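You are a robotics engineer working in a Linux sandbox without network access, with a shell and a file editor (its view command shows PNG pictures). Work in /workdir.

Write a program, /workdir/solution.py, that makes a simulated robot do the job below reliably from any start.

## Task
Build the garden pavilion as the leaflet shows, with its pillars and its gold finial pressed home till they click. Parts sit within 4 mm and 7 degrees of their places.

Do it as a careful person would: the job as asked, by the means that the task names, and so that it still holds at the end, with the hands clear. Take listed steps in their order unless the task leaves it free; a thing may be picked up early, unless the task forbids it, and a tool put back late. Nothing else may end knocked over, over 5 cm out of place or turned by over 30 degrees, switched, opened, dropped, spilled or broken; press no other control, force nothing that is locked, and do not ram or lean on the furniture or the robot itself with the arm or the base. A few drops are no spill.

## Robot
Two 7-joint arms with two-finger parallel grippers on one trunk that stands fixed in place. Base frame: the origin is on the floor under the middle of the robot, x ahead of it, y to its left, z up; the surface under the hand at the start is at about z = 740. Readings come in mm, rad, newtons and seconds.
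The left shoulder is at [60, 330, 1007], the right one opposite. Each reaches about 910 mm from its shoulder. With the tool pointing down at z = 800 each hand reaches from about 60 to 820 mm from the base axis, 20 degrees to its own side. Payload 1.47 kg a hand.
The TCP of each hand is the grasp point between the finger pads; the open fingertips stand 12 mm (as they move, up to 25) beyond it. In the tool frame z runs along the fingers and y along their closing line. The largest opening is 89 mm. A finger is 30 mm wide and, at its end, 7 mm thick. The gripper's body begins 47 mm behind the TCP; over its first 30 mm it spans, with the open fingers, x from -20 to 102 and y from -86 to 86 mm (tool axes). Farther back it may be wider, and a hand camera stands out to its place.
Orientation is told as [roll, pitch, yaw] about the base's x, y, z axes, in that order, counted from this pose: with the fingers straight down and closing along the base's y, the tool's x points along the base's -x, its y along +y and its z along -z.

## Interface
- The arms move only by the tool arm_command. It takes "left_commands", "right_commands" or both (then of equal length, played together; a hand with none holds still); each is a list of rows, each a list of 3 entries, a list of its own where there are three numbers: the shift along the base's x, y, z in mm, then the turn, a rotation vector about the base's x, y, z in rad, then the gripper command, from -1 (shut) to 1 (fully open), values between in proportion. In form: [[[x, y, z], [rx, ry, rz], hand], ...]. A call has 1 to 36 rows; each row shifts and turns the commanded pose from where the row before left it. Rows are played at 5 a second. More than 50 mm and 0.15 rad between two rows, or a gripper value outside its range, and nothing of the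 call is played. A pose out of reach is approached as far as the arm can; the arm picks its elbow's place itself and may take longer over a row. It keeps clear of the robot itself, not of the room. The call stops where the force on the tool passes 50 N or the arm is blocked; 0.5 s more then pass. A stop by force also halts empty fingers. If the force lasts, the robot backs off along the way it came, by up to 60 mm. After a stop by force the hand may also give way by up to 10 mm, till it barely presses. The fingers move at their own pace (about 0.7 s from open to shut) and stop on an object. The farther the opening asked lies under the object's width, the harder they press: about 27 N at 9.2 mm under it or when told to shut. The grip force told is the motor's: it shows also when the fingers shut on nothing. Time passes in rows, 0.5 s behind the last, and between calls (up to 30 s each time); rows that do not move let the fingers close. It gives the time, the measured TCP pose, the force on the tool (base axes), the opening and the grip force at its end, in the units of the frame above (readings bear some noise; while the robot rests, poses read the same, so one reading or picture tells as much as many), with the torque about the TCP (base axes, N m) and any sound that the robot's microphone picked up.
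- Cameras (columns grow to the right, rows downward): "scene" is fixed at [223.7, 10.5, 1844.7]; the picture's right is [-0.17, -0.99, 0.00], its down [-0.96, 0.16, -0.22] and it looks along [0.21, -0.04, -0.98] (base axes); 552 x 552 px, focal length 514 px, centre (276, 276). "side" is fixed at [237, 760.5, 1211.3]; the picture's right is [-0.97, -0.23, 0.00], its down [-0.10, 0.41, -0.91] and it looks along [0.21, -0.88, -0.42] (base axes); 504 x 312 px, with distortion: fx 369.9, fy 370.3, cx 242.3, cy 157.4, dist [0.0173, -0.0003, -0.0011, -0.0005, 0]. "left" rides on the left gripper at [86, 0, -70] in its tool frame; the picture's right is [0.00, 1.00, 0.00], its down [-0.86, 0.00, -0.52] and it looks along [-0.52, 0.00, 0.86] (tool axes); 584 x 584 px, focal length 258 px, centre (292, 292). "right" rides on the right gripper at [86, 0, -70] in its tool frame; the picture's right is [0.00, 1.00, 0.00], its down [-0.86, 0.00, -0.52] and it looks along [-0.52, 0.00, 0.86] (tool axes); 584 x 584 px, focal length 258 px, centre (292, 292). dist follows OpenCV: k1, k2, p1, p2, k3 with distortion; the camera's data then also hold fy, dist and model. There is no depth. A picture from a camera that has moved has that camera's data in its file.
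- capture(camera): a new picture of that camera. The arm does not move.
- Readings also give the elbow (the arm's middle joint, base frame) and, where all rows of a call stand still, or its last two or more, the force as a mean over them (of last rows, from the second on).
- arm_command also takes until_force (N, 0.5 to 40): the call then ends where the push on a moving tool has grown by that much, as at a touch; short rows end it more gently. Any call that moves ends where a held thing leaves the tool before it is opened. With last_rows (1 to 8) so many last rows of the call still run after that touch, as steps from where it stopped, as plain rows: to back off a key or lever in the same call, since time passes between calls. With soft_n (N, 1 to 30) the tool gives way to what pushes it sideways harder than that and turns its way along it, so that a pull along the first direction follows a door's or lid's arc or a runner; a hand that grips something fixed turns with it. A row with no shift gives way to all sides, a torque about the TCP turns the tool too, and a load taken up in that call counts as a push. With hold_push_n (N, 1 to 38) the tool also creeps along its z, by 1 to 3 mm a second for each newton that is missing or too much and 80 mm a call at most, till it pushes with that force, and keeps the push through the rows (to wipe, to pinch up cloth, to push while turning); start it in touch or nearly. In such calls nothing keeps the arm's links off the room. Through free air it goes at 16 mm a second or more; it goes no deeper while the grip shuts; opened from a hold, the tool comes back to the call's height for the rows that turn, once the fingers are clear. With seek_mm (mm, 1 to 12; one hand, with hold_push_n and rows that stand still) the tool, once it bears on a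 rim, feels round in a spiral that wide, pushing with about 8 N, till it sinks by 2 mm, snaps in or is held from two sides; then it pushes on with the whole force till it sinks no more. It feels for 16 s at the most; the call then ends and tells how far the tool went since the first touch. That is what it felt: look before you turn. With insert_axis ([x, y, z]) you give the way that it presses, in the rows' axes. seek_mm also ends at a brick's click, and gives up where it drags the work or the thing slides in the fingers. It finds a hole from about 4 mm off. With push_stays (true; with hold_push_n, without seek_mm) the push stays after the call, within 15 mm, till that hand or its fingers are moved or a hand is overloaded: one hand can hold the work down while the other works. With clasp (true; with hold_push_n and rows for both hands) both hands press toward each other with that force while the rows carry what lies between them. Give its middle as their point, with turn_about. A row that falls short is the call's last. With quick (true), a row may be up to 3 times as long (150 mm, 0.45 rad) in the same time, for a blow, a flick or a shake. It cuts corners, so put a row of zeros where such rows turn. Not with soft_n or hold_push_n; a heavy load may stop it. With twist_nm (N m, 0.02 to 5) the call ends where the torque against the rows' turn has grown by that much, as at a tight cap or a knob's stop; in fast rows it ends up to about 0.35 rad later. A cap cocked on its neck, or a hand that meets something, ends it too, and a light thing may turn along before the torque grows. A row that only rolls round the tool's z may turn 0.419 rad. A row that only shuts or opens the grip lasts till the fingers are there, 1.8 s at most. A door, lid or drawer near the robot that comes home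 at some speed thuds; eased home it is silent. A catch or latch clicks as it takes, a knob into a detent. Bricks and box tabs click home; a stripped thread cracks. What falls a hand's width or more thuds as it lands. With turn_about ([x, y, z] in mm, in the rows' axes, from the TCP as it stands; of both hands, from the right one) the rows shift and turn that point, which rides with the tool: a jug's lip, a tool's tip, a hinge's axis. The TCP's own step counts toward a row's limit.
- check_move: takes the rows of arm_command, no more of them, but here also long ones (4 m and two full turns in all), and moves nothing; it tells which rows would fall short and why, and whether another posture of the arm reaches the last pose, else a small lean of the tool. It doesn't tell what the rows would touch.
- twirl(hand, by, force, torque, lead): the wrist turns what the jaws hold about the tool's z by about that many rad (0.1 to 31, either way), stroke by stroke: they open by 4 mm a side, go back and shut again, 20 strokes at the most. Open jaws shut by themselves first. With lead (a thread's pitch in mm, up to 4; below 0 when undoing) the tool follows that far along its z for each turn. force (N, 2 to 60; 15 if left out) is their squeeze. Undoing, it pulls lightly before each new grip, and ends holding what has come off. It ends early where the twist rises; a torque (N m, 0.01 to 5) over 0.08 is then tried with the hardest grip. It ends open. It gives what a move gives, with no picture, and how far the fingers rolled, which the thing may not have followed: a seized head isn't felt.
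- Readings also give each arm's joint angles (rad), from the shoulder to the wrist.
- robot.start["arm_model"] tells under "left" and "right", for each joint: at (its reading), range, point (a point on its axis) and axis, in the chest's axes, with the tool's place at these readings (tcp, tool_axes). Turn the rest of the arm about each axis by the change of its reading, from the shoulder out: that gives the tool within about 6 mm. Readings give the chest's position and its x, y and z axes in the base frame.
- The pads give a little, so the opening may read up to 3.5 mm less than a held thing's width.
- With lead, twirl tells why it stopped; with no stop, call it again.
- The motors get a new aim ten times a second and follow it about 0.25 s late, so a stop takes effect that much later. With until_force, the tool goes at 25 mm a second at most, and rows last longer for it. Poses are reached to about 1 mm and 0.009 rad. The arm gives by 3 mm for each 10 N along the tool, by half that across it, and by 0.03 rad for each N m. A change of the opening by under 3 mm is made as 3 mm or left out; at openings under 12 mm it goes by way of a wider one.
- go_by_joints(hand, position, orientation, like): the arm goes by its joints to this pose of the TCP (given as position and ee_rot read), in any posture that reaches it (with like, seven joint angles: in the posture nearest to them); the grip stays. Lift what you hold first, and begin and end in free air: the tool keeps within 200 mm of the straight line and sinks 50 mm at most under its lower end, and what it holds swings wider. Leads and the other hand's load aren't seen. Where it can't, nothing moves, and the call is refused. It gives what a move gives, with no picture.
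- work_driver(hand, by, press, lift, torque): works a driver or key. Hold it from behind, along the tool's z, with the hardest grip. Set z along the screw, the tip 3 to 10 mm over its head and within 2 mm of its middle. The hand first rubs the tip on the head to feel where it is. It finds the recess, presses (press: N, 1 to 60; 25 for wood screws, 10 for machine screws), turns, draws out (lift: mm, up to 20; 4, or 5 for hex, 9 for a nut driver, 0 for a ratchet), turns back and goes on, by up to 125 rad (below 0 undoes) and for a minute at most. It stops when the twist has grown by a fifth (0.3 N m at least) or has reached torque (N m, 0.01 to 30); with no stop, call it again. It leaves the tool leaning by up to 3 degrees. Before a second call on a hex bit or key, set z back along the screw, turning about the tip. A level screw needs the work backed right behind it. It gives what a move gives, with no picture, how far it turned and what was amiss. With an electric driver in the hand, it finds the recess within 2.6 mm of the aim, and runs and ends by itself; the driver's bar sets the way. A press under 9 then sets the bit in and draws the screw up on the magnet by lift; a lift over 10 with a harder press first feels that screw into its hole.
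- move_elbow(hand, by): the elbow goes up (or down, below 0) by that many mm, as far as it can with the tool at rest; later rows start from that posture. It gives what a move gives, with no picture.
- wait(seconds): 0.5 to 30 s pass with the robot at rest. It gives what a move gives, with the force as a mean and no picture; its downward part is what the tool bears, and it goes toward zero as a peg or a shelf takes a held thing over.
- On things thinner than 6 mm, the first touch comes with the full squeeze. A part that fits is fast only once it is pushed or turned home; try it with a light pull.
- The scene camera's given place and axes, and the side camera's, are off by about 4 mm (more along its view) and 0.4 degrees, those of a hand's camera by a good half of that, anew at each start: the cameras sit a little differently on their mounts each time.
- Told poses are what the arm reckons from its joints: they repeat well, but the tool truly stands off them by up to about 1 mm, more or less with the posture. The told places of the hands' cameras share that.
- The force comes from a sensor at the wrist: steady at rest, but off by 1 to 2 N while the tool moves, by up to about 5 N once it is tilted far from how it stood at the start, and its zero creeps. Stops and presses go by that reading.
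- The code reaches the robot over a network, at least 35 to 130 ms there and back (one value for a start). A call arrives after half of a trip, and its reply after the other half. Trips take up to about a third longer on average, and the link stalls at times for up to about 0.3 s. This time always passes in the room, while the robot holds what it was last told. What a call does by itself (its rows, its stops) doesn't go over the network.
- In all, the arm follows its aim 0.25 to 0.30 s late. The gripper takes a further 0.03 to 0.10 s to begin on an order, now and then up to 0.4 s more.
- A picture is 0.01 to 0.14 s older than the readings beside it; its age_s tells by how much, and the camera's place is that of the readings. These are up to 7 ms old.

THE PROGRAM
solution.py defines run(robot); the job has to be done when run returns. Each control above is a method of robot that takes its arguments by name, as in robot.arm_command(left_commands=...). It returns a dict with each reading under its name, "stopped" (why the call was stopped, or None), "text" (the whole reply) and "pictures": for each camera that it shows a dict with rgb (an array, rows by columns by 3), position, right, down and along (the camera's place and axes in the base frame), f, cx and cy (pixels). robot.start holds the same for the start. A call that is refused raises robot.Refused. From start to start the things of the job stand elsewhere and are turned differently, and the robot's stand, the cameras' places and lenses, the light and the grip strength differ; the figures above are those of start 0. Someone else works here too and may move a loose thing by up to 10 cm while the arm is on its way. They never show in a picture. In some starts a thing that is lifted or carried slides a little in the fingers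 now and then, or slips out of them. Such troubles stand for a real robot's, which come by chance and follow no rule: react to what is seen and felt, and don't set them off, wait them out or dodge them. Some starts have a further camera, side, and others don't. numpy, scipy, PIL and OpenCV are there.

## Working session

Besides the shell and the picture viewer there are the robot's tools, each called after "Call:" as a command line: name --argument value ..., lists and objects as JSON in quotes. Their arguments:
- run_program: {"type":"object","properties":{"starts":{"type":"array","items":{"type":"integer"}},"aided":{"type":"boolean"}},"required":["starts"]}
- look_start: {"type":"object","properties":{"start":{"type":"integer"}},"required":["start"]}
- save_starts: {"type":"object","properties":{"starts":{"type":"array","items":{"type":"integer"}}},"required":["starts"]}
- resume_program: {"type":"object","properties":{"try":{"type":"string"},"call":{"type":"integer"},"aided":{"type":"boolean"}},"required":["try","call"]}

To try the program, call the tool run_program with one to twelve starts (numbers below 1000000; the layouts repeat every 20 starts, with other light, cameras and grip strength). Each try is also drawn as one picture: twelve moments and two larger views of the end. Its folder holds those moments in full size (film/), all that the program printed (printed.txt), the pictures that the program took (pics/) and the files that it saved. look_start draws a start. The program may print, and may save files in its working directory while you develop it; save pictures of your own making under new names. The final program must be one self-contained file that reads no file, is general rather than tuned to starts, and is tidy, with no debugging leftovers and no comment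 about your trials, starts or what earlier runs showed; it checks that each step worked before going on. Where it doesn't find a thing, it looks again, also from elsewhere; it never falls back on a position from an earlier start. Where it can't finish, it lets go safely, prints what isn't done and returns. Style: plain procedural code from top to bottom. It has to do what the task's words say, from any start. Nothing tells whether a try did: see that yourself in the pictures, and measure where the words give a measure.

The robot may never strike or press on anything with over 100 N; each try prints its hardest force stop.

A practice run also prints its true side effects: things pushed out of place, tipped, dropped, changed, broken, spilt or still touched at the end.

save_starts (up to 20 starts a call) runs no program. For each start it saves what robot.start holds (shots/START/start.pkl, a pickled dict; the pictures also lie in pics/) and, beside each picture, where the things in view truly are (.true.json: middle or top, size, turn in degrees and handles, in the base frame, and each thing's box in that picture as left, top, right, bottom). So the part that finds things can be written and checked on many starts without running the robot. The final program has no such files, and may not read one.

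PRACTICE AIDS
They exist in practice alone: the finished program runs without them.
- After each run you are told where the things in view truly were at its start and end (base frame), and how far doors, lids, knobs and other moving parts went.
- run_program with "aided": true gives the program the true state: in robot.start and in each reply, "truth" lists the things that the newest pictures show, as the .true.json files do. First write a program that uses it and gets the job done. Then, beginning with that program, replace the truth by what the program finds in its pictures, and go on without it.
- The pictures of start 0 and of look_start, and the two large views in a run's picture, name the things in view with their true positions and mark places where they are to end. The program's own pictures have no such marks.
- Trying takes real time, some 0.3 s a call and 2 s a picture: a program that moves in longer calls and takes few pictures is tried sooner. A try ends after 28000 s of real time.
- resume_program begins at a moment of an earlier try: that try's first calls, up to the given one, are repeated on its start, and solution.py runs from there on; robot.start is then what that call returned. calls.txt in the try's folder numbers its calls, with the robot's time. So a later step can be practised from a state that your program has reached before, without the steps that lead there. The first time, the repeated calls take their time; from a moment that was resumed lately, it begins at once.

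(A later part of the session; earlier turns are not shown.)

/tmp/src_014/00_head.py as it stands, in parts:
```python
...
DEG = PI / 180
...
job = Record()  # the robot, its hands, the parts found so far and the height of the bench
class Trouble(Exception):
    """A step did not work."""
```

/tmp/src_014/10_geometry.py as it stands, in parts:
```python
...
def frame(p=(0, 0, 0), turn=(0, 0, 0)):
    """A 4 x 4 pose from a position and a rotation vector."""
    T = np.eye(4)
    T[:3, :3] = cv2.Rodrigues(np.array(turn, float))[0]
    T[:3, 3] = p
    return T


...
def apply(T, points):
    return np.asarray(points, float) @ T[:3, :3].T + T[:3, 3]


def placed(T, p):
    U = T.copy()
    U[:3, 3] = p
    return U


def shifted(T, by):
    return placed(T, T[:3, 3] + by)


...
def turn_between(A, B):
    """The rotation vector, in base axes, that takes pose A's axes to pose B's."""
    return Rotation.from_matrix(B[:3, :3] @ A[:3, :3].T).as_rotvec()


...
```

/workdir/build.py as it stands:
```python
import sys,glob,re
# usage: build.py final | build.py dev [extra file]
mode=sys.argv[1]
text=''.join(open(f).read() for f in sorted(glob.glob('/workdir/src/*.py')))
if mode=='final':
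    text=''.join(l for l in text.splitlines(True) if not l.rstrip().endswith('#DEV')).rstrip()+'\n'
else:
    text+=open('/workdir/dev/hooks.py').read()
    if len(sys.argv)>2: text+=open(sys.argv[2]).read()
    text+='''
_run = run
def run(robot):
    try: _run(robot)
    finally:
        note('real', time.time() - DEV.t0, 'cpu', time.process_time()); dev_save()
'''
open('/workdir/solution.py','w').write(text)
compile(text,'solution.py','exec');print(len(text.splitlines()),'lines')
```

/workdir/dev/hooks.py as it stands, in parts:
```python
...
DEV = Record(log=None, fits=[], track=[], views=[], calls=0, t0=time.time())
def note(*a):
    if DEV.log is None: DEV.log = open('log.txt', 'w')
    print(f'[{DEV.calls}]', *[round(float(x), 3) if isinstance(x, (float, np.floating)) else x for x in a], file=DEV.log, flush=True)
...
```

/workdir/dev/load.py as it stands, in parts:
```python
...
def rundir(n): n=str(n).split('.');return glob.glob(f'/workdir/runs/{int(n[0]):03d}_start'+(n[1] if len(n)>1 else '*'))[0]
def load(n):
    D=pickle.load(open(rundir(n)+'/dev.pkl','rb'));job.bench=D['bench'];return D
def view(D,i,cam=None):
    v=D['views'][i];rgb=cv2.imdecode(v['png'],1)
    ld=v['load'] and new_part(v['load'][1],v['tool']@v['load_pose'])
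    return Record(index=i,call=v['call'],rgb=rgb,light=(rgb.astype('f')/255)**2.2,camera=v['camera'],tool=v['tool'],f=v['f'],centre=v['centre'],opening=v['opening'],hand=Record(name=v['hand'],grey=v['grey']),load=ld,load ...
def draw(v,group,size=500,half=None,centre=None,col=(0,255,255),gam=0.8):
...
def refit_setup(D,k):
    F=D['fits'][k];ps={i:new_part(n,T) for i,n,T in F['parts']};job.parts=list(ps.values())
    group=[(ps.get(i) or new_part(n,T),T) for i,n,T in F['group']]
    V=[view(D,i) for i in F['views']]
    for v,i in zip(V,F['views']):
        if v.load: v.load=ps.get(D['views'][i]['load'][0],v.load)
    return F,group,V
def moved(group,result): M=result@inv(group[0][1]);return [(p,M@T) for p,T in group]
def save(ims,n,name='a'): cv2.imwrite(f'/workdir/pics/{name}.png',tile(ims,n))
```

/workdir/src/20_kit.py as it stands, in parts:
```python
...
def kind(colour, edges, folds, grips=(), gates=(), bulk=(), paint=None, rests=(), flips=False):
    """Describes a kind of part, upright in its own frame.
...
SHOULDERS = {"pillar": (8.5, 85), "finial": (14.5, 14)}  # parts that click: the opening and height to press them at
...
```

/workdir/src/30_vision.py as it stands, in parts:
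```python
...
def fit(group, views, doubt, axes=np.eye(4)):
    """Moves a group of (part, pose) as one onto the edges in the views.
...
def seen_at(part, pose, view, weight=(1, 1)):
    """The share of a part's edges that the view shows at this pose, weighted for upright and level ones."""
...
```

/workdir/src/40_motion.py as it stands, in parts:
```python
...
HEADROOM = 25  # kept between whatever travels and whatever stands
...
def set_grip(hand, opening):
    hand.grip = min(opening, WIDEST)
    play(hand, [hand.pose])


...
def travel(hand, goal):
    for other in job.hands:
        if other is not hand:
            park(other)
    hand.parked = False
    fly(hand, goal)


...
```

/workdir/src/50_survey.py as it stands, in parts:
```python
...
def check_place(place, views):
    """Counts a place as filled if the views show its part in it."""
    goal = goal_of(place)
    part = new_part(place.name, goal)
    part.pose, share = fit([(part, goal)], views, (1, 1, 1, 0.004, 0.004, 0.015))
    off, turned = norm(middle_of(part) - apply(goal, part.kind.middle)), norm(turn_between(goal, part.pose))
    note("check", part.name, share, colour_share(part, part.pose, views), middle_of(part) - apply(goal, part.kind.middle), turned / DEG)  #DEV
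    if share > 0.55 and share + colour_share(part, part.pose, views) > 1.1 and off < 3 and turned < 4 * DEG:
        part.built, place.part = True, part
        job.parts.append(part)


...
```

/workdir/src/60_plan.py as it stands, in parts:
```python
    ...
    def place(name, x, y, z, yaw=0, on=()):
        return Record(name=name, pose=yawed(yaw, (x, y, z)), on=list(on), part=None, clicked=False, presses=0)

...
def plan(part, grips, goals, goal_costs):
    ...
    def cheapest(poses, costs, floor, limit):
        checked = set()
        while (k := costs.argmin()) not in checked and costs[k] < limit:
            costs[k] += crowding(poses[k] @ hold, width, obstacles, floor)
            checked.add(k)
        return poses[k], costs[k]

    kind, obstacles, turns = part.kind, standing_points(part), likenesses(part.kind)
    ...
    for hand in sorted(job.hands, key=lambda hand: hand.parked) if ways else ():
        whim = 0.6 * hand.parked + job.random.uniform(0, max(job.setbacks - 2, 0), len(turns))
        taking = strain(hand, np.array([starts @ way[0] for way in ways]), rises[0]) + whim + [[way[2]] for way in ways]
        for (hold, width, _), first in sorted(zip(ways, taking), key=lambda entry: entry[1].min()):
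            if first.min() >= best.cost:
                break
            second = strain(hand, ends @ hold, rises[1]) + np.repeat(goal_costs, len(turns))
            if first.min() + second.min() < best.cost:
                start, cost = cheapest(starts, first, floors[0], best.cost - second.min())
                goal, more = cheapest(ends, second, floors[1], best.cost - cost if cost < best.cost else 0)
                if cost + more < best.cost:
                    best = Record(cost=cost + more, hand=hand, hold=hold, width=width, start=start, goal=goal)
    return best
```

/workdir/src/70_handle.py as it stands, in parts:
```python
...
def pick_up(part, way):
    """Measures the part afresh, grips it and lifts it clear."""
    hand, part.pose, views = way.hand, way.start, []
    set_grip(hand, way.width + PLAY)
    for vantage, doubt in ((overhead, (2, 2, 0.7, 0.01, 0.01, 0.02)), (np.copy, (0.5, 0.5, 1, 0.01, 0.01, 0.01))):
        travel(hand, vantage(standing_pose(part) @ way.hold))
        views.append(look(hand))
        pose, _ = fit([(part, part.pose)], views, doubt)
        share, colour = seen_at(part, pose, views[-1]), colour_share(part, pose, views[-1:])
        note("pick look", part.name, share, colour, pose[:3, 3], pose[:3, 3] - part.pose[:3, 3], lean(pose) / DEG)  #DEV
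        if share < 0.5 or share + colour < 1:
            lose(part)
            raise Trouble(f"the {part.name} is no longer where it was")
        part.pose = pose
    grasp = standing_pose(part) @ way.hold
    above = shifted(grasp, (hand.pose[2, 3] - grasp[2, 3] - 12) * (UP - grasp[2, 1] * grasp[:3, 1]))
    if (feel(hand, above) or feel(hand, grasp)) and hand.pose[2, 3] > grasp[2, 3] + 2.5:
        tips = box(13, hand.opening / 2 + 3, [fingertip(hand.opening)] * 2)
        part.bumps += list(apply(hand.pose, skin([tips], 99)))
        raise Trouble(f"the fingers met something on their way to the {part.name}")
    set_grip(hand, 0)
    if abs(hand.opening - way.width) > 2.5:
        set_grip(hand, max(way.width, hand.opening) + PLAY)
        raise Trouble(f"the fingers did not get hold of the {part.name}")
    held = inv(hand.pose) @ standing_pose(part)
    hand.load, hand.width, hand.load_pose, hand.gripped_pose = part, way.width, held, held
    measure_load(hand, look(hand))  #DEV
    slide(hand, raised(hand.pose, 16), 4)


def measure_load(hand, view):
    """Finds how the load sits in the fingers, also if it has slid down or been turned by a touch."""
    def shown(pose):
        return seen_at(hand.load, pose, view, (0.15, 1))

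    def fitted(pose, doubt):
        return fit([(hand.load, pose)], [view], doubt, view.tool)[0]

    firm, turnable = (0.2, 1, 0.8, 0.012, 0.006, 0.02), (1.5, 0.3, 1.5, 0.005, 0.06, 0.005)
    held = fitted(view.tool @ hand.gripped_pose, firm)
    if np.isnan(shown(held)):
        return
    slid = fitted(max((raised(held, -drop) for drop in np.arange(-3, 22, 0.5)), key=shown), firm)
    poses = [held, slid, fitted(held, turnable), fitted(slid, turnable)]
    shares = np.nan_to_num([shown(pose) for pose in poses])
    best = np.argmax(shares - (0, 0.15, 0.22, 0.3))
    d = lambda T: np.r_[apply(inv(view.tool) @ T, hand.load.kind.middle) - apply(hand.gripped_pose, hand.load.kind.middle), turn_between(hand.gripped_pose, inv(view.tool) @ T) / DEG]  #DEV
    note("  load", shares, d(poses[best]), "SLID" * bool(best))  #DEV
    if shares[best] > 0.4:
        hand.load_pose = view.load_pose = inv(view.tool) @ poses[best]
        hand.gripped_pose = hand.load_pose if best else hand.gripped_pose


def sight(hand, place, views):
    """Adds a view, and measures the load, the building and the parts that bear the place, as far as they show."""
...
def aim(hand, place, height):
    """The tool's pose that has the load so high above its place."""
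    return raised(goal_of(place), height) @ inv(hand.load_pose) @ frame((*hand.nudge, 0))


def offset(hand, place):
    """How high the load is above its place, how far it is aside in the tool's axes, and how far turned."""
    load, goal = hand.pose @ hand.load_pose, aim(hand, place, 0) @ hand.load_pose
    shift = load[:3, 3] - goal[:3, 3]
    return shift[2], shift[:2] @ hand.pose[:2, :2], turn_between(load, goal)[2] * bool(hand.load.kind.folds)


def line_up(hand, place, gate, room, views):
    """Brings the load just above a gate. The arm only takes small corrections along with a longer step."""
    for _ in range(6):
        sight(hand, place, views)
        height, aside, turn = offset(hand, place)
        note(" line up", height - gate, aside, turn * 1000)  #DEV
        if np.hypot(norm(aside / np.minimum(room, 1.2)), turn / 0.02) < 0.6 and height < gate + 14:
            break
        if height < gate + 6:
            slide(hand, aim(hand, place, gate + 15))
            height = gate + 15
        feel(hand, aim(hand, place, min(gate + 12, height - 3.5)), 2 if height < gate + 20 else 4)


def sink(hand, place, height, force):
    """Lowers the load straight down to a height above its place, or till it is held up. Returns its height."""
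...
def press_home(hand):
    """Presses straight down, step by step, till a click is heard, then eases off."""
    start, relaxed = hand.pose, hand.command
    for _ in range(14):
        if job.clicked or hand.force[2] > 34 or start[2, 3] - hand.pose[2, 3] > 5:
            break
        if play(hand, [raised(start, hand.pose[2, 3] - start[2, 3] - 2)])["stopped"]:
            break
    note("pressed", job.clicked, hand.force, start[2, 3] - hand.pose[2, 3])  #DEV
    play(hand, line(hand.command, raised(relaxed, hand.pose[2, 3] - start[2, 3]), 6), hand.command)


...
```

View /workdir/pics/a.png

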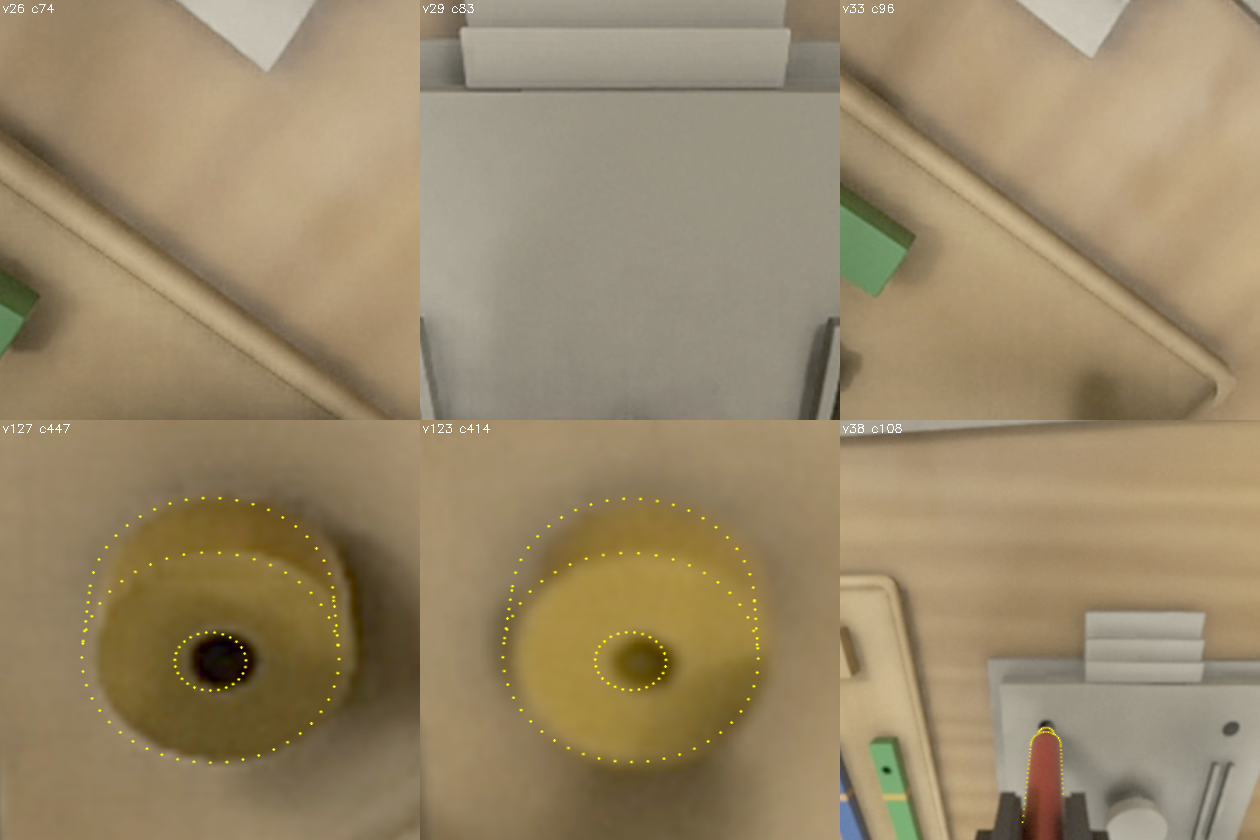

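```bash
cd /workdir && cat > dev/one.py <<'EOF'
# one.py size half cx,cy RUN:CALL:name[:k] ...
from dev.load import *
ims=[];size=int(sys.argv[1]);half=float(sys.argv[2]) or None;cen=tuple(map(float,sys.argv[3].split(','))) if ',' in sys.argv[3] else None;Ds={}
for a in sys.argv[4:]:
    run,c,name,*k=a.split(':');D=Ds[run]=Ds.get(run) or load(run);vi=min(range(len(D['views'])),key=lambda i:abs(D['views'][i]['call']-int(c)))
    ks=[k for k,F in enumerate(D['fits']) if vi in F['views'] and F['group'][0][1].startswith(name.rstrip('-'))]
    if not ks: job.parts=[];ims.append(draw(view(D,vi),[],size,half,cen));continue
    F,g,V=refit_setup(D,ks[int(k[0]) if k else 0]);g=moved(g,F['result']);ims.append(draw(V[F['views'].index(vi)],g,size,half,cen,gam=.7,col=None if name.endswith('-') else (0,255,255)))
save(ims,max(1,min(len(ims),1300//size)))
EOF
python3 -m dev.one 320 90 292,370 15.10:74:table 15.10:83:table 15.10:96:table 15.25:108:pillar
cat > dev/t_inhand.py <<'EOF'
from dev.load import *
import re
R={}
for run in sys.argv[1:]:
    D=load(run);L=open(rundir(run)+'/log.txt').read().splitlines();last=None;cur=None;picks=[]
    for k,F in enumerate(D['fits']):
        if F['doubt'][:3].tolist()==[.5,.5,1]: cur=dict(name=F['group'][0][1],ks=[],z=F['result'][2,3]);picks.append(cur)
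        if F['doubt'][1]==1 and F['doubt'][0]<.6 and D['fits'][k-1]['views']!=F['views'] and cur: cur['ks'].append(k)
    for p in picks:
        if len(p['ks'])<4: continue
        out=[]
        for n,k in enumerate(p['ks'][:4]):
            F,g,V=refit_setup(D,k);v=V[0];v.camera,v.tool=F['cams'][0];v.load=g[0][0]
            if n==0: G=inv(v.tool)@g[0][1];m=g[0][0].kind.middle
            T,s=fit([(g[0][0],F['result'])],[v],(2,1,2,.012,.003,.02),v.tool);DEV.fits=[]
            out.append(np.r_[(apply(inv(v.tool)@F['result'],m)-apply(G,m))[::2],(apply(inv(v.tool)@T,m)-apply(G,m))[::2]])
        c0,c1=D['fits'][p['ks'][0]]['call'],D['fits'][p['ks'][-1]]['call']+4
        low=[np.array(re.findall(r'-?\d+\.?\d*',l),float) for l in L if 'lowered' in l];low=[l for l in low if c0<l[0]<=c1]
        if not low or abs(low[-1][4])>3.3: continue
        Fl=D['fits'][p['ks'][-1]];dl=(apply(inv(Fl['cams'][0][1])@Fl['result'],m)-apply(G,m))
        out=np.array(out);l=low[-1]
        R.setdefault(p['name'].split()[-1],[]).append(np.r_[out[1:].mean(0),out[1:,2].std(),dl[0]-l[1]-l[5],dl[2]+l[4],len(low)])
print('firm x z | free x z sd | true x z | sinks')
for n,X in R.items():
    X=np.array(X);print(n,len(X),'mean',X.mean(0),'sd',X.std(0),' err firm %.2f free %.2f+-%.2f'%(np.sqrt(((X[:,0]-X[:,5])**2).mean()),(X[:,2]-X[:,5]).mean(),(X[:,2]-X[:,5]).std()))
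    if n=='capital': print(X)
EOF
python3 -m dev.t_inhand 15.10 15.22 15.25 15.35 13.0
```

```text
firm x z | free x z sd | true x z | sinks
table 5 mean [ 0.06 -0.16  0.16 -0.25  0.07  0.09 -0.41  1.2 ] sd [0.23 0.36 0.47 0.57 0.05 0.42 0.61 0.4 ]  err firm 0.24 free 0.07+-0.17
pillar 20 mean [-0.11  0.19 -0.31  0.34  0.06 -0.04  1.55  1.05] sd [0.1  0.34 0.3  0.37 0.05 0.34 0.55 0.22]  err firm 0.32 free -0.27+-0.33
capital 19 mean [-0.15 -0.44 -0.41 -0.17  0.06 -0.22  0.09  1.32] sd [0.18 0.71 0.52 0.79 0.04 0.6  0.75 1.34]  err firm 0.52 free -0.19+-0.51
[[-0.1  -0.72 -0.22 -0.59  0.09  0.7  -0.05  1.  ]
 [-0.26  0.67 -1.23  1.7   0.04 -0.89  1.99  1.  ]
 [ 0.05 -1.61  0.5  -2.1   0.05  0.62 -1.51  1.  ]
 [-0.33 -1.44 -0.94 -0.81  0.04  0.2  -0.51  1.  ]
 [-0.16  0.1  -0.56  0.52  0.02 -0.28  0.68  1.  ]
 [-0.03 -0.5  -0.   -0.52  0.15 -0.25 -0.21  1.  ]
 [-0.07  0.15 -0.23  0.33  0.06  0.34  0.55  1.  ]
 [ 0.05 -0.02  0.2  -0.18  0.09 -0.12 -0.21  1.  ]
 [-0.13  0.55 -0.7   1.15  0.12 -0.45  1.1   1.  ]
 [-0.39 -2.16 -1.83 -0.71  0.09 -1.23  0.05  7.  ]
 [-0.13 -0.35 -0.45 -0.02  0.15 -0.5   0.38  1.  ]
 [-0.12 -0.83 -0.27 -0.67  0.1  -0.19 -0.63  1.  ]
 [-0.11 -0.46 -0.35 -0.22  0.04  0.46  0.16  1.  ]
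 [-0.11 -0.92 -0.2  -0.83  0.02  0.38 -0.58  1.  ]
 [-0.09 -0.28 -0.26 -0.11  0.03  0.34  0.07  1.  ]
 [-0.74 -0.57 -0.91 -0.42  0.03 -1.5   0.3   1.  ]
 [-0.12  0.04 -0.27  0.2   0.01 -0.73  0.7   1.  ]
 [-0.16 -0.14 -0.16 -0.15  0.04 -0.62 -0.79  1.  ]
 [ 0.08  0.14  0.02  0.21  0.05 -0.46  0.27  1.  ]]
beam 16 mean [-0.05 -0.13 -0.03 -0.15  0.06 -0.02  0.37  1.  ] sd [0.31 0.48 0.42 0.53 0.06 0.5  0.59 0.  ]  err firm 0.40 free -0.01+-0.42
roof 7 mean [ 0.    0.17 -0.11  0.29  0.07  0.04  0.32  1.  ] sd [0.05 0.22 0.17 0.32 0.03 0.36 1.21 0.  ]  err firm 0.35 free -0.15+-0.31
storey 3 mean [-0.35  0.23 -0.45  0.31  0.01 -0.81 -0.69  1.33] sd [0.55 0.17 0.68 0.13 0.01 0.94 0.22 0.47]  err firm 0.61 free 0.35+-0.30
finial 3 mean [ 0.02  0.14  0.04  0.13  0.09 -0.18  2.32  1.  ] sd [0.04 0.26 0.15 0.29 0.01 0.34 0.08 0.  ]  err firm 0.38 free 0.22+-0.35
railing 4 mean [-0.11  0.53 -0.08  0.86  0.14 -0.19  1.68  2.  ] sd [0.11 1.53 0.37 1.8  0.15 0.47 2.   0.  ]  err firm 0.40 free 0.10+-0.10
```

View /workdir/pics/a.png

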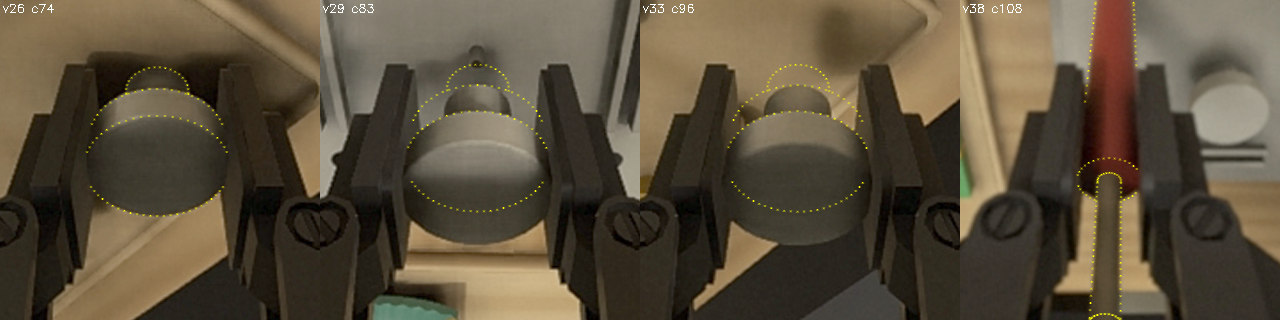

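```bash
cd /workdir && cat > /tmp/e.py <<'EOF'
from dev.ed import *
fn('70','measure_load','''
def measure_load(hand, view):
    """Finds how the load sits in the fingers, also if it has slid or been turned by a touch."""
    def shown(pose):
        return np.nan_to_num(seen_at(hand.load, pose, view, (0.15, 1)))

    def fitted(pose, *doubts):
        for doubt in doubts:
            pose = fit([(hand.load, pose)], [view], doubt, view.tool)[0]
        return pose

    firm, sliding = (0.4, 1, 0.8, 0.012, 0.006, 0.02), (4, 0.3, 4, 0.003, 0.002, 0.003)
    turning = (2.5, 0.3, 2, 0.003, 0.08, 0.003)
    held = fitted(view.tool @ hand.gripped_pose, firm)
    slid = fitted(max((shifted(held, by * view.tool[:3, 2]) for by in np.arange(-16, 20, 0.6)), key=shown), firm)
    poses = [held, slid, fitted(held, sliding, firm), fitted(held, turning), fitted(slid, turning)]
    shares = np.array([shown(pose) for pose in poses])
    best = np.argmax(shares - (0, 0.07, 0.14, 0.2, 0.24))
    d = lambda T: np.r_[apply(inv(view.tool) @ T, hand.load.kind.middle) - apply(hand.gripped_pose, hand.load.kind.middle), turn_between(hand.gripped_pose, inv(view.tool) @ T) / DEG]  #DEV
    note("  load", shares, d(poses[best]), "SLID" * bool(best and abs(d(poses[best])).max() > 1.5))  #DEV
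    if shares[best] > 0.45:
        hand.load_pose = view.load_pose = inv(view.tool) @ poses[best]
        hand.gripped_pose = hand.load_pose if best else hand.gripped_pose
''')
sub('70','''        pose, _ = fit([(part, part.pose)], views, doubt)
''','''        pose, _ = fit([(part, part.pose)], views, doubt)
        pose, _ = fit([(part, pose)], views[-1:], (1, 1, 0.1, 0.001, 0.001, 0.01))
''')
sub('70','share < 0.5 or share + colour < 1:','share + colour < 1.1:')
sub('70','''            break
        if height < gate + 6:''','''            return
        if height < gate + 6:''')
sub('70','''2 if height < gate + 20 else 4)
''','''2 if height < gate + 20 else 4)
    if norm(offset(hand, place)[1]) > 4:
        raise Trouble(f"the {hand.name} hand does not get to the {place.name}'s place")
''')
sub('70','start[2, 3] - hand.pose[2, 3] > 5:','start[2, 3] - hand.pose[2, 3] > 4:')
sub('50','off < 3 and turned < 4 * DEG','off < 3 + 2 * (place.name in SHOULDERS) and turned < 4 * DEG')
sub('60','''        return poses[k], costs[k]
''','''        return k, costs[k]
''')
sub('60','''                start, cost = cheapest(starts, first, floors[0], best.cost - second.min())
                goal, more = cheapest(ends, second, floors[1], best.cost - cost if cost < best.cost else 0)
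                if cost + more < best.cost:
                    best = Record(cost=cost + more, hand=hand, hold=hold, width=width, start=start, goal=goal)
''','''                start, cost = cheapest(starts, first, floors[0], best.cost - second.min())
                end, more = cheapest(ends, second, floors[1], best.cost - cost if cost < best.cost else 0)
                if cost + more < best.cost:
                    turn = turns[end % len(turns)]
                    best = Record(cost=cost + more, hand=hand, hold=turn @ hold, width=width,
                                  start=starts[start] @ inv(turn), goal=goals[end // len(turns)])
''')
EOF
python3 -c "exec(open('/tmp/e.py').read())"; cat > dev/t_load.py <<'EOF'
from dev.load import *
import io
# replays measure_load; with a pretended earlier grip (dx, dz, pitch) to test the recovery
Ds={run:load(run) for run in sys.argv[2:]}
for fake in eval(sys.argv[1]):
  St={};print('==',fake)
  for run,D in Ds.items():
    hand=Record();n=0;job.bench=D['bench']
    for k,F in enumerate(D['fits']):
        if F['doubt'][:3].tolist()==[.5,.5,1]: n=-1
        if F['doubt'][1]==1 and F['doubt'][0]<.5 and (k==0 or D['fits'][k-1]['views']!=F['views']):
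            n+=1
            if (fake and n!=2) or n>3: continue
            F,g,V=refit_setup(D,k);v=V[0];v.camera,v.tool=F['cams'][0];hand.load=v.load=g[0][0];DEV.log=io.StringIO();DEV.calls=F['call']
            if n==0 or fake: hand.gripped_pose=hand.load_pose=true=inv(v.tool)@g[0][1]
            if fake:
                measure_load(hand,v);true=hand.load_pose
                pad=frame((0,0,18));hand.gripped_pose=hand.load_pose=frame((-fake[0],0,-fake[1]))@pad@frame(turn=(0,fake[2]*DEG,0))@inv(pad)@true
            t=time.time();measure_load(hand,v);o=DEV.log.getvalue();DEV.fits=[]
            e=np.r_[(hand.load_pose[:3,3]-true[:3,3])[::2],turn_between(true,hand.load_pose)[1]/DEG]
            St.setdefault(hand.load.name.split()[-1],[]).append(np.r_[e,time.time()-t])
            if not fake and 'SLID' in o: print(run,hand.load.name,' '.join(o.split()))
  print('; '.join(f"{n} {(abs(np.array(X)[:,:3])>(1.2,2,2)).any(1).sum()}/{len(X)}" for n,X in St.items()),np.mean([x[3] for X in St.values() for x in X]))
EOF
(python3 -m dev.t_load "[None,(0,7,0),(0,-7,0)]" 15.10 15.22 15.25 > /tmp/o1 &  python3 -m dev.t_load "[(5,0,0),(-4,4,0),(0,0,6),(0,6,-6)]" 15.10 15.22 15.25 > /tmp/o2; wait; cat /tmp/o1 /tmp/o2)
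```

```text
== None
15.10 table [79] load [0.48 0.94 0.94 0.45 0.96] [ 0.3 0.42 -8.47 0.66 -0.47 0.03] SLID
15.10 railing [283] load [0.88 0.96 0.97 0.93 0.97] [ 0.02 0.85 2.62 0.06 0.24 -0.28] SLID
15.25 railing [262] load [0.57 0.8 0.79 0.85 0.81] [-0.25 0.72 4.9 0.01 0.02 -0.42] SLID
table 3/16; pillar 0/48; railing 5/36; capital 0/48; beam 0/48; roof 0/24; storey 4/12; finial 0/12 0.5592785888030881
== (0, 7, 0)
table 0/4; pillar 0/12; railing 0/9; capital 0/12; beam 0/12; roof 0/6; storey 0/3; finial 0/3 0.5830825625873003
== (0, -7, 0)
table 0/4; pillar 0/12; railing 0/9; capital 0/12; beam 1/12; roof 0/6; storey 0/3; finial 0/3 0.5911441591919445
== (5, 0, 0)
table 0/4; pillar 0/12; railing 0/9; capital 0/12; beam 0/12; roof 3/6; storey 2/3; finial 1/3 0.6202101785628522
== (-4, 4, 0)
table 0/4; pillar 7/12; railing 0/9; capital 3/12; beam 0/12; roof 4/6; storey 0/3; finial 0/3 0.5685224611251081
== (0, 0, 6)
table 0/4; pillar 6/12; railing 3/9; capital 1/12; beam 0/12; roof 0/6; storey 0/3; finial 0/3 0.5923213294295014
== (0, 6, -6)
table 0/4; pillar 6/12; railing 7/9; capital 2/12; beam 8/12; roof 2/6; storey 0/3; finial 2/3 0.5787363560473333
```

```bash
cd /workdir && cat > dev/x_drop.py <<'EOF'
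DEV.dropped = {}; DEV.rng = None
DEV.P = {'table': .7, 'pillar': .4, 'railing': .5, 'capital': .3, 'blue beam': .4, 'green beam': .4}
def dev_fault(hand, place, stage):
    if DEV.rng is None: DEV.rng = np.random.default_rng(int(abs(job.terrace.pose[0, 3]) * 1000) + DEV.calls)
    if stage or id(hand.load) in DEV.dropped or hand.load.strayed or DEV.rng.random() > DEV.P.get(place.name, .6): return
    DEV.dropped[id(hand.load)] = hand.load
    goal = aim(hand, place, hand.load.kind.gates[0][0] + HEADROOM); u = DEV.rng.uniform(.1, 1)
    travel(hand, placed(hand.pose, (1 - u) * hand.pose[:3, 3] + u * goal[:3, 3]))
    note('NOTE dropping', round(u, 2), (hand.pose @ hand.load_pose)[:3, 3].round())
    part, hand.load = hand.load, None
    set_grip(hand, hand.width + 4); hand.load = part
    set_grip(hand, 0)
EOF
python3 build.py dev dev/x_drop.py
```

```text
1580 lines
```

Call:
run_program --starts '[21,23,26,27]'

```text
start 21: the program ran to its end; ended at 1006 s after 667 calls; force stops 0; side effects: none; picture: runs/016_start21/film.png
truly, at the start (base frame, mm): stone terrace middle [551.0, -57.0, 755.0], turned 79.0 degrees; tiny round table middle [402.0, 99.0, 760.0], turned -90.0 degrees; gold capital middle [484.0, 390.0, 746.0], turned -136.0 degrees; gold capital middle [402.0, 257.0, 752.0], turned -90.0 degrees; gold capital middle [402.0, 205.0, 752.0], turned -90.0 degrees; gold capital middle [402.0, 153.0, 752.0], turned -90.0 degrees; lattice railing middle [520.0, 318.0, 763.0], turned 0.0 degrees; lattice railing middle [520.0, 280.0, 763.0], turned 0.0 degrees; lattice railing middle [520.0, 242.0, 763.0], turned 0.0 degrees; blue beam middle [520.0, 204.0, 751.0], turned 0.0 degrees; blue beam middle [520.0, 128.0, 751.0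], turned 0.0 degrees; green beam middle [520.0, 166.0, 751.0], turned 0.0 degrees; green beam middle [519.0, 90.0, 751.0], turned 0.0 degrees; large roof middle [578.0, -398.0, 778.0], turned -92.0 degrees; window storey middle [424.0, -415.0, 761.0], turned -92.0 degrees; small roof middle [440.0, -273.0, 776.0], turned -92.0 degrees
truly, at the end (base frame, mm): stone terrace middle [550.0, -59.0, 755.0], turned 80.0 degrees; tiny round table middle [538.0, -57.0, 778.0], turned -56.0 degrees; gold capital middle [484.0, 390.0, 746.0], turned -136.0 degrees; gold capital middle [421.0, 257.0, 752.0], turned -89.0 degrees; gold capital middle [421.0, 205.0, 752.0], turned -90.0 degrees; gold capital middle [421.0, 153.0, 752.0], turned -90.0 degrees; lattice railing middle [529.0, -106.0, 781.0], turned 170.0 degrees; lattice railing middle [489.0, -48.0, 781.0], turned -100.0 degrees; lattice railing middle [499.0, 43.0, 748.0], turned -7.0 degrees; blue beam middle [539.0, 206.0, 751.0], turned 1.0 degrees; blue beam middle [540.0, 130.0, 751.0], turned 0.0 degrees; green beam middle [539.0, 168.0, 751.0], turned 0.0 degrees; green beam middle [540.0, 92.0, 751.0], turned 1.0 degrees; large roof middle [578.0, -398.0, 778.0], turned -92.0 degrees; window storey middle [424.0, -415.0, 761.0], turned -92.0 degrees; small roof middle [440.0, -273.0, 776.0], turned -92.0 degrees
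Setback: the table is no longer where it was
Setback: the railing slipped out of the fingers
Setback: the railing slipped out of the fingers
Setback: the fingers cannot get at the railing
Setback: the fingers cannot get at the railing
Setback: the fingers did not get hold of the railing
Setback: the railing is no longer where it was
Setback: the fingers met something on their way to the railing
Setback: the fingers met something on their way to the railing
Not done: 1 x railing not built in; 4 x capital not built in; 2 x blue beam not built in; 2 x green beam not built in; 1 x large roof not built in; 1 x window storey not built in; 1 x small roof not built in; 1 x finial not built in

start 23: the program ran to its end; ended at 416 s after 263 calls; force stops 1, the hardest at 60 N; side effects: none; picture: runs/016_start23/film.png
truly, at the start (base frame, mm): stone terrace middle [446.0, -22.0, 755.0], turned -173.0 degrees; tiny round table middle [301.0, 149.0, 760.0], turned -90.0 degrees; gold capital middle [301.0, 432.0, 746.0], turned -169.0 degrees; gold capital middle [301.0, 307.0, 752.0], turned -90.0 degrees; gold capital middle [301.0, 255.0, 752.0], turned -90.0 degrees; gold capital middle [301.0, 203.0, 752.0], turned -90.0 degrees; lattice railing middle [419.0, 367.0, 763.0], turned 0.0 degrees; lattice railing middle [419.0, 329.0, 763.0], turned 0.0 degrees; lattice railing middle [419.0, 291.0, 763.0], turned 0.0 degrees; blue beam middle [419.0, 253.0, 751.0], turned 0.0 degrees; blue beam middle [419.0, 177.0, 751.0], turned 0.0 degrees; green beam middle [419.0, 215.0, 751.0], turned 0.0 degrees; green beam middle [419.0, 139.0, 751.0], turned 0.0 degrees; large roof middle [506.0, -329.0, 778.0], turned -95.0 degrees; window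 storey middle [340.0, -398.0, 761.0], turned -54.0 degrees; small roof middle [331.0, -228.0, 776.0], turned -90.0 degrees
truly, at the end (base frame, mm): stone terrace middle [450.0, -28.0, 755.0], turned -172.0 degrees; tiny round table middle [391.0, 96.0, 754.0], turned 125.0 degrees; gold capital middle [301.0, 432.0, 746.0], turned -169.0 degrees; gold capital middle [301.0, 306.0, 752.0], turned -90.0 degrees; gold capital middle [301.0, 254.0, 752.0], turned -90.0 degrees; gold capital middle [301.0, 202.0, 752.0], turned -90.0 degrees; lattice railing middle [419.0, 367.0, 763.0], turned 0.0 degrees; lattice railing middle [419.0, 329.0, 763.0], turned 0.0 degrees; lattice railing middle [419.0, 291.0, 763.0], turned 0.0 degrees; blue beam middle [419.0, 253.0, 751.0], turned 0.0 degrees; blue beam middle [419.0, 177.0, 751.0], turned 0.0 degrees; green beam middle [419.0, 215.0, 751.0], turned 0.0 degrees; green beam middle [419.0, 139.0, 751.0], turned 0.0 degrees; large roof middle [506.0, -329.0, 778.0], turned -95.0 degrees; window storey middle [340.0, -398.0, 761.0], turned -54.0 degrees; small roof middle [331.0, -228.0, 776.0], turned -90.0 degrees
Setback: the table slipped out of the fingers
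Setback: the left hand did not arrive
Setback: the right hand did not arrive
Setback: the fingers met something on their way to the table
Setback: the fingers met something on their way to the table
Setback: the fingers met something on their way to the table
Setback: the table is no longer where it was
Not done: 1 x table not built in; 4 x pillar not built in; 3 x railing not built in; 4 x capital not built in; 2 x blue beam not built in; 2 x green beam not built in; 1 x large roof not built in; 1 x window storey not built in; 1 x small roof not built in; 1 x finial not built in

start 26: the program ran to its end; ended at 715 s after 390 calls; force stops 0; side effects: none; picture: runs/016_start26/film.png
truly, at the start (base frame, mm): stone terrace middle [497.0, -25.0, 755.0], turned -81.0 degrees; tiny round table middle [397.0, 150.0, 760.0], turned -90.0 degrees; gold capital middle [364.0, 422.0, 746.0], turned 2.0 degrees; gold capital middle [397.0, 308.0, 752.0], turned -90.0 degrees; gold capital middle [397.0, 256.0, 752.0], turned -90.0 degrees; gold capital middle [397.0, 204.0, 752.0], turned -90.0 degrees; lattice railing middle [515.0, 369.0, 763.0], turned 0.0 degrees; lattice railing middle [515.0, 331.0, 763.0], turned 0.0 degrees; lattice railing middle [515.0, 293.0, 763.0], turned 0.0 degrees; blue beam middle [515.0, 255.0, 751.0], turned 0.0 degrees; blue beam middle [515.0, 179.0, 751.0], turned 0.0 degrees; green beam middle [515.0, 217.0, 751.0], turned 0.0 degrees; green beam middle [515.0, 141.0, 751.0], turned 0.0 degrees; large roof middle [554.0, -356.0, 778.0], turned -87.0 degrees; window storey middle [422.0, -352.0, 761.0], turned 23.0 degrees; small roof middle [406.0, -243.0, 776.0], turned -87.0 degrees
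truly, at the end (base frame, mm): stone terrace middle [497.0, -25.0, 755.0], turned -81.0 degrees; tiny round table middle [459.0, 62.0, 766.0], turned 113.0 degrees; gold capital middle [364.0, 422.0, 746.0], turned 2.0 degrees; gold capital middle [389.0, 253.0, 752.0], turned -87.0 degrees; gold capital middle [392.0, 198.0, 752.0], turned -86.0 degrees; gold capital middle [396.0, 147.0, 752.0], turned -86.0 degrees; lattice railing middle [501.0, 319.0, 763.0], turned 4.0 degrees; lattice railing middle [505.0, 281.0, 763.0], turned 4.0 degrees; lattice railing middle [507.0, 244.0, 763.0], turned 4.0 degrees; blue beam middle [510.0, 205.0, 751.0], turned 4.0 degrees; blue beam middle [516.0, 129.0, 751.0], turned 4.0 degrees; green beam middle [513.0, 168.0, 751.0], turned 4.0 degrees; green beam middle [519.0, 92.0, 751.0], turned 4.0 degrees; large roof middle [554.0, -356.0, 778.0], turned -87.0 degrees; window storey middle [422.0, -352.0, 761.0], turned 23.0 degrees; small roof middle [406.0, -243.0, 776.0], turned -87.0 degrees
Setback: the table slipped out of the fingers
Setback: the fingers met something on their way to the table
Setback: the fingers met something on their way to the table
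Setback: the table is no longer where it was
Setback: nothing bears the table
Setback: nothing bears the table
Setback: nothing bears the table
Setback: nothing bears the table
Setback: nothing bears the table
Not done: 1 x table not built in; 4 x pillar not built in; 3 x railing not built in; 4 x capital not built in; 2 x blue beam not built in; 2 x green beam not built in; 1 x large roof not built in; 1 x window storey not built in; 1 x small roof not built in; 1 x finial not built in

start 27: the program ran to its end; ended at 2094 s after 1383 calls; force stops 0; side effects: none; picture: runs/016_start27/film.png
truly, at the start (base frame, mm): stone terrace middle [490.0, -63.0, 755.0], turned 82.0 degrees; tiny round table middle [388.0, 98.0, 760.0], turned -90.0 degrees; gold capital middle [402.0, 412.0, 746.0], turned 162.0 degrees; gold capital middle [388.0, 256.0, 752.0], turned -90.0 degrees; gold capital middle [388.0, 204.0, 752.0], turned -90.0 degrees; gold capital middle [388.0, 152.0, 752.0], turned -90.0 degrees; lattice railing middle [506.0, 318.0, 763.0], turned 0.0 degrees; lattice railing middle [506.0, 280.0, 763.0], turned 0.0 degrees; lattice railing middle [506.0, 242.0, 763.0], turned 0.0 degrees; blue beam middle [506.0, 204.0, 751.0], turned 0.0 degrees; blue beam middle [506.0, 128.0, 751.0], turned 0.0 degrees; green beam middle [506.0, 166.0, 751.0], turned 0.0 degrees; green beam middle [506.0, 90.0, 751.0], turned 0.0 degrees; large roof middle [614.0, -422.0, 778.0], turned 91.0 degrees; window storey middle [421.0, -447.0, 761.0], turned -172.0 degrees; small roof middle [429.0, -277.0, 776.0], turned -89.0 degrees
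truly, at the end (base frame, mm): stone terrace middle [490.0, -63.0, 755.0], turned 82.0 degrees; tiny round table middle [478.0, -61.0, 778.0], turned -70.0 degrees; gold capital middle [422.0, -104.0, 855.0], turned 121.0 degrees; gold capital middle [436.0, -5.0, 855.0], turned -108.0 degrees; gold capital middle [520.0, -118.0, 855.0], turned -105.0 degrees; gold capital middle [535.0, -19.0, 855.0], turned -104.0 degrees; lattice railing middle [485.0, -12.0, 781.0], turned -9.0 degrees; lattice railing middle [429.0, -54.0, 781.0], turned -98.0 degrees; lattice railing middle [471.0, -111.0, 781.0], turned -8.0 degrees; blue beam middle [471.0, -111.0, 866.0], turned -8.0 degrees; blue beam middle [486.0, -12.0, 866.0], turned -8.0 degrees; green beam middle [429.0, -54.0, 877.0], turned 82.0 degrees; green beam middle [528.0, -69.0, 877.0], turned 82.0 degrees; large roof middle [479.0, -61.0, 896.0], turned 82.0 degrees; window storey middle [480.0, -60.0, 928.0], turned 172.0 degrees; small roof middle [479.0, -60.0, 964.0], turned 172.0 degrees
Setback: the table slipped out of the fingers
Setback: the railing slipped out of the fingers
Setback: the railing slipped out of the fingers
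Setback: the blue beam slipped out of the fingers
Setback: the large roof slipped out of the fingers
Setback: the small roof slipped out of the fingers
Not done: 1 x finial not built in
```

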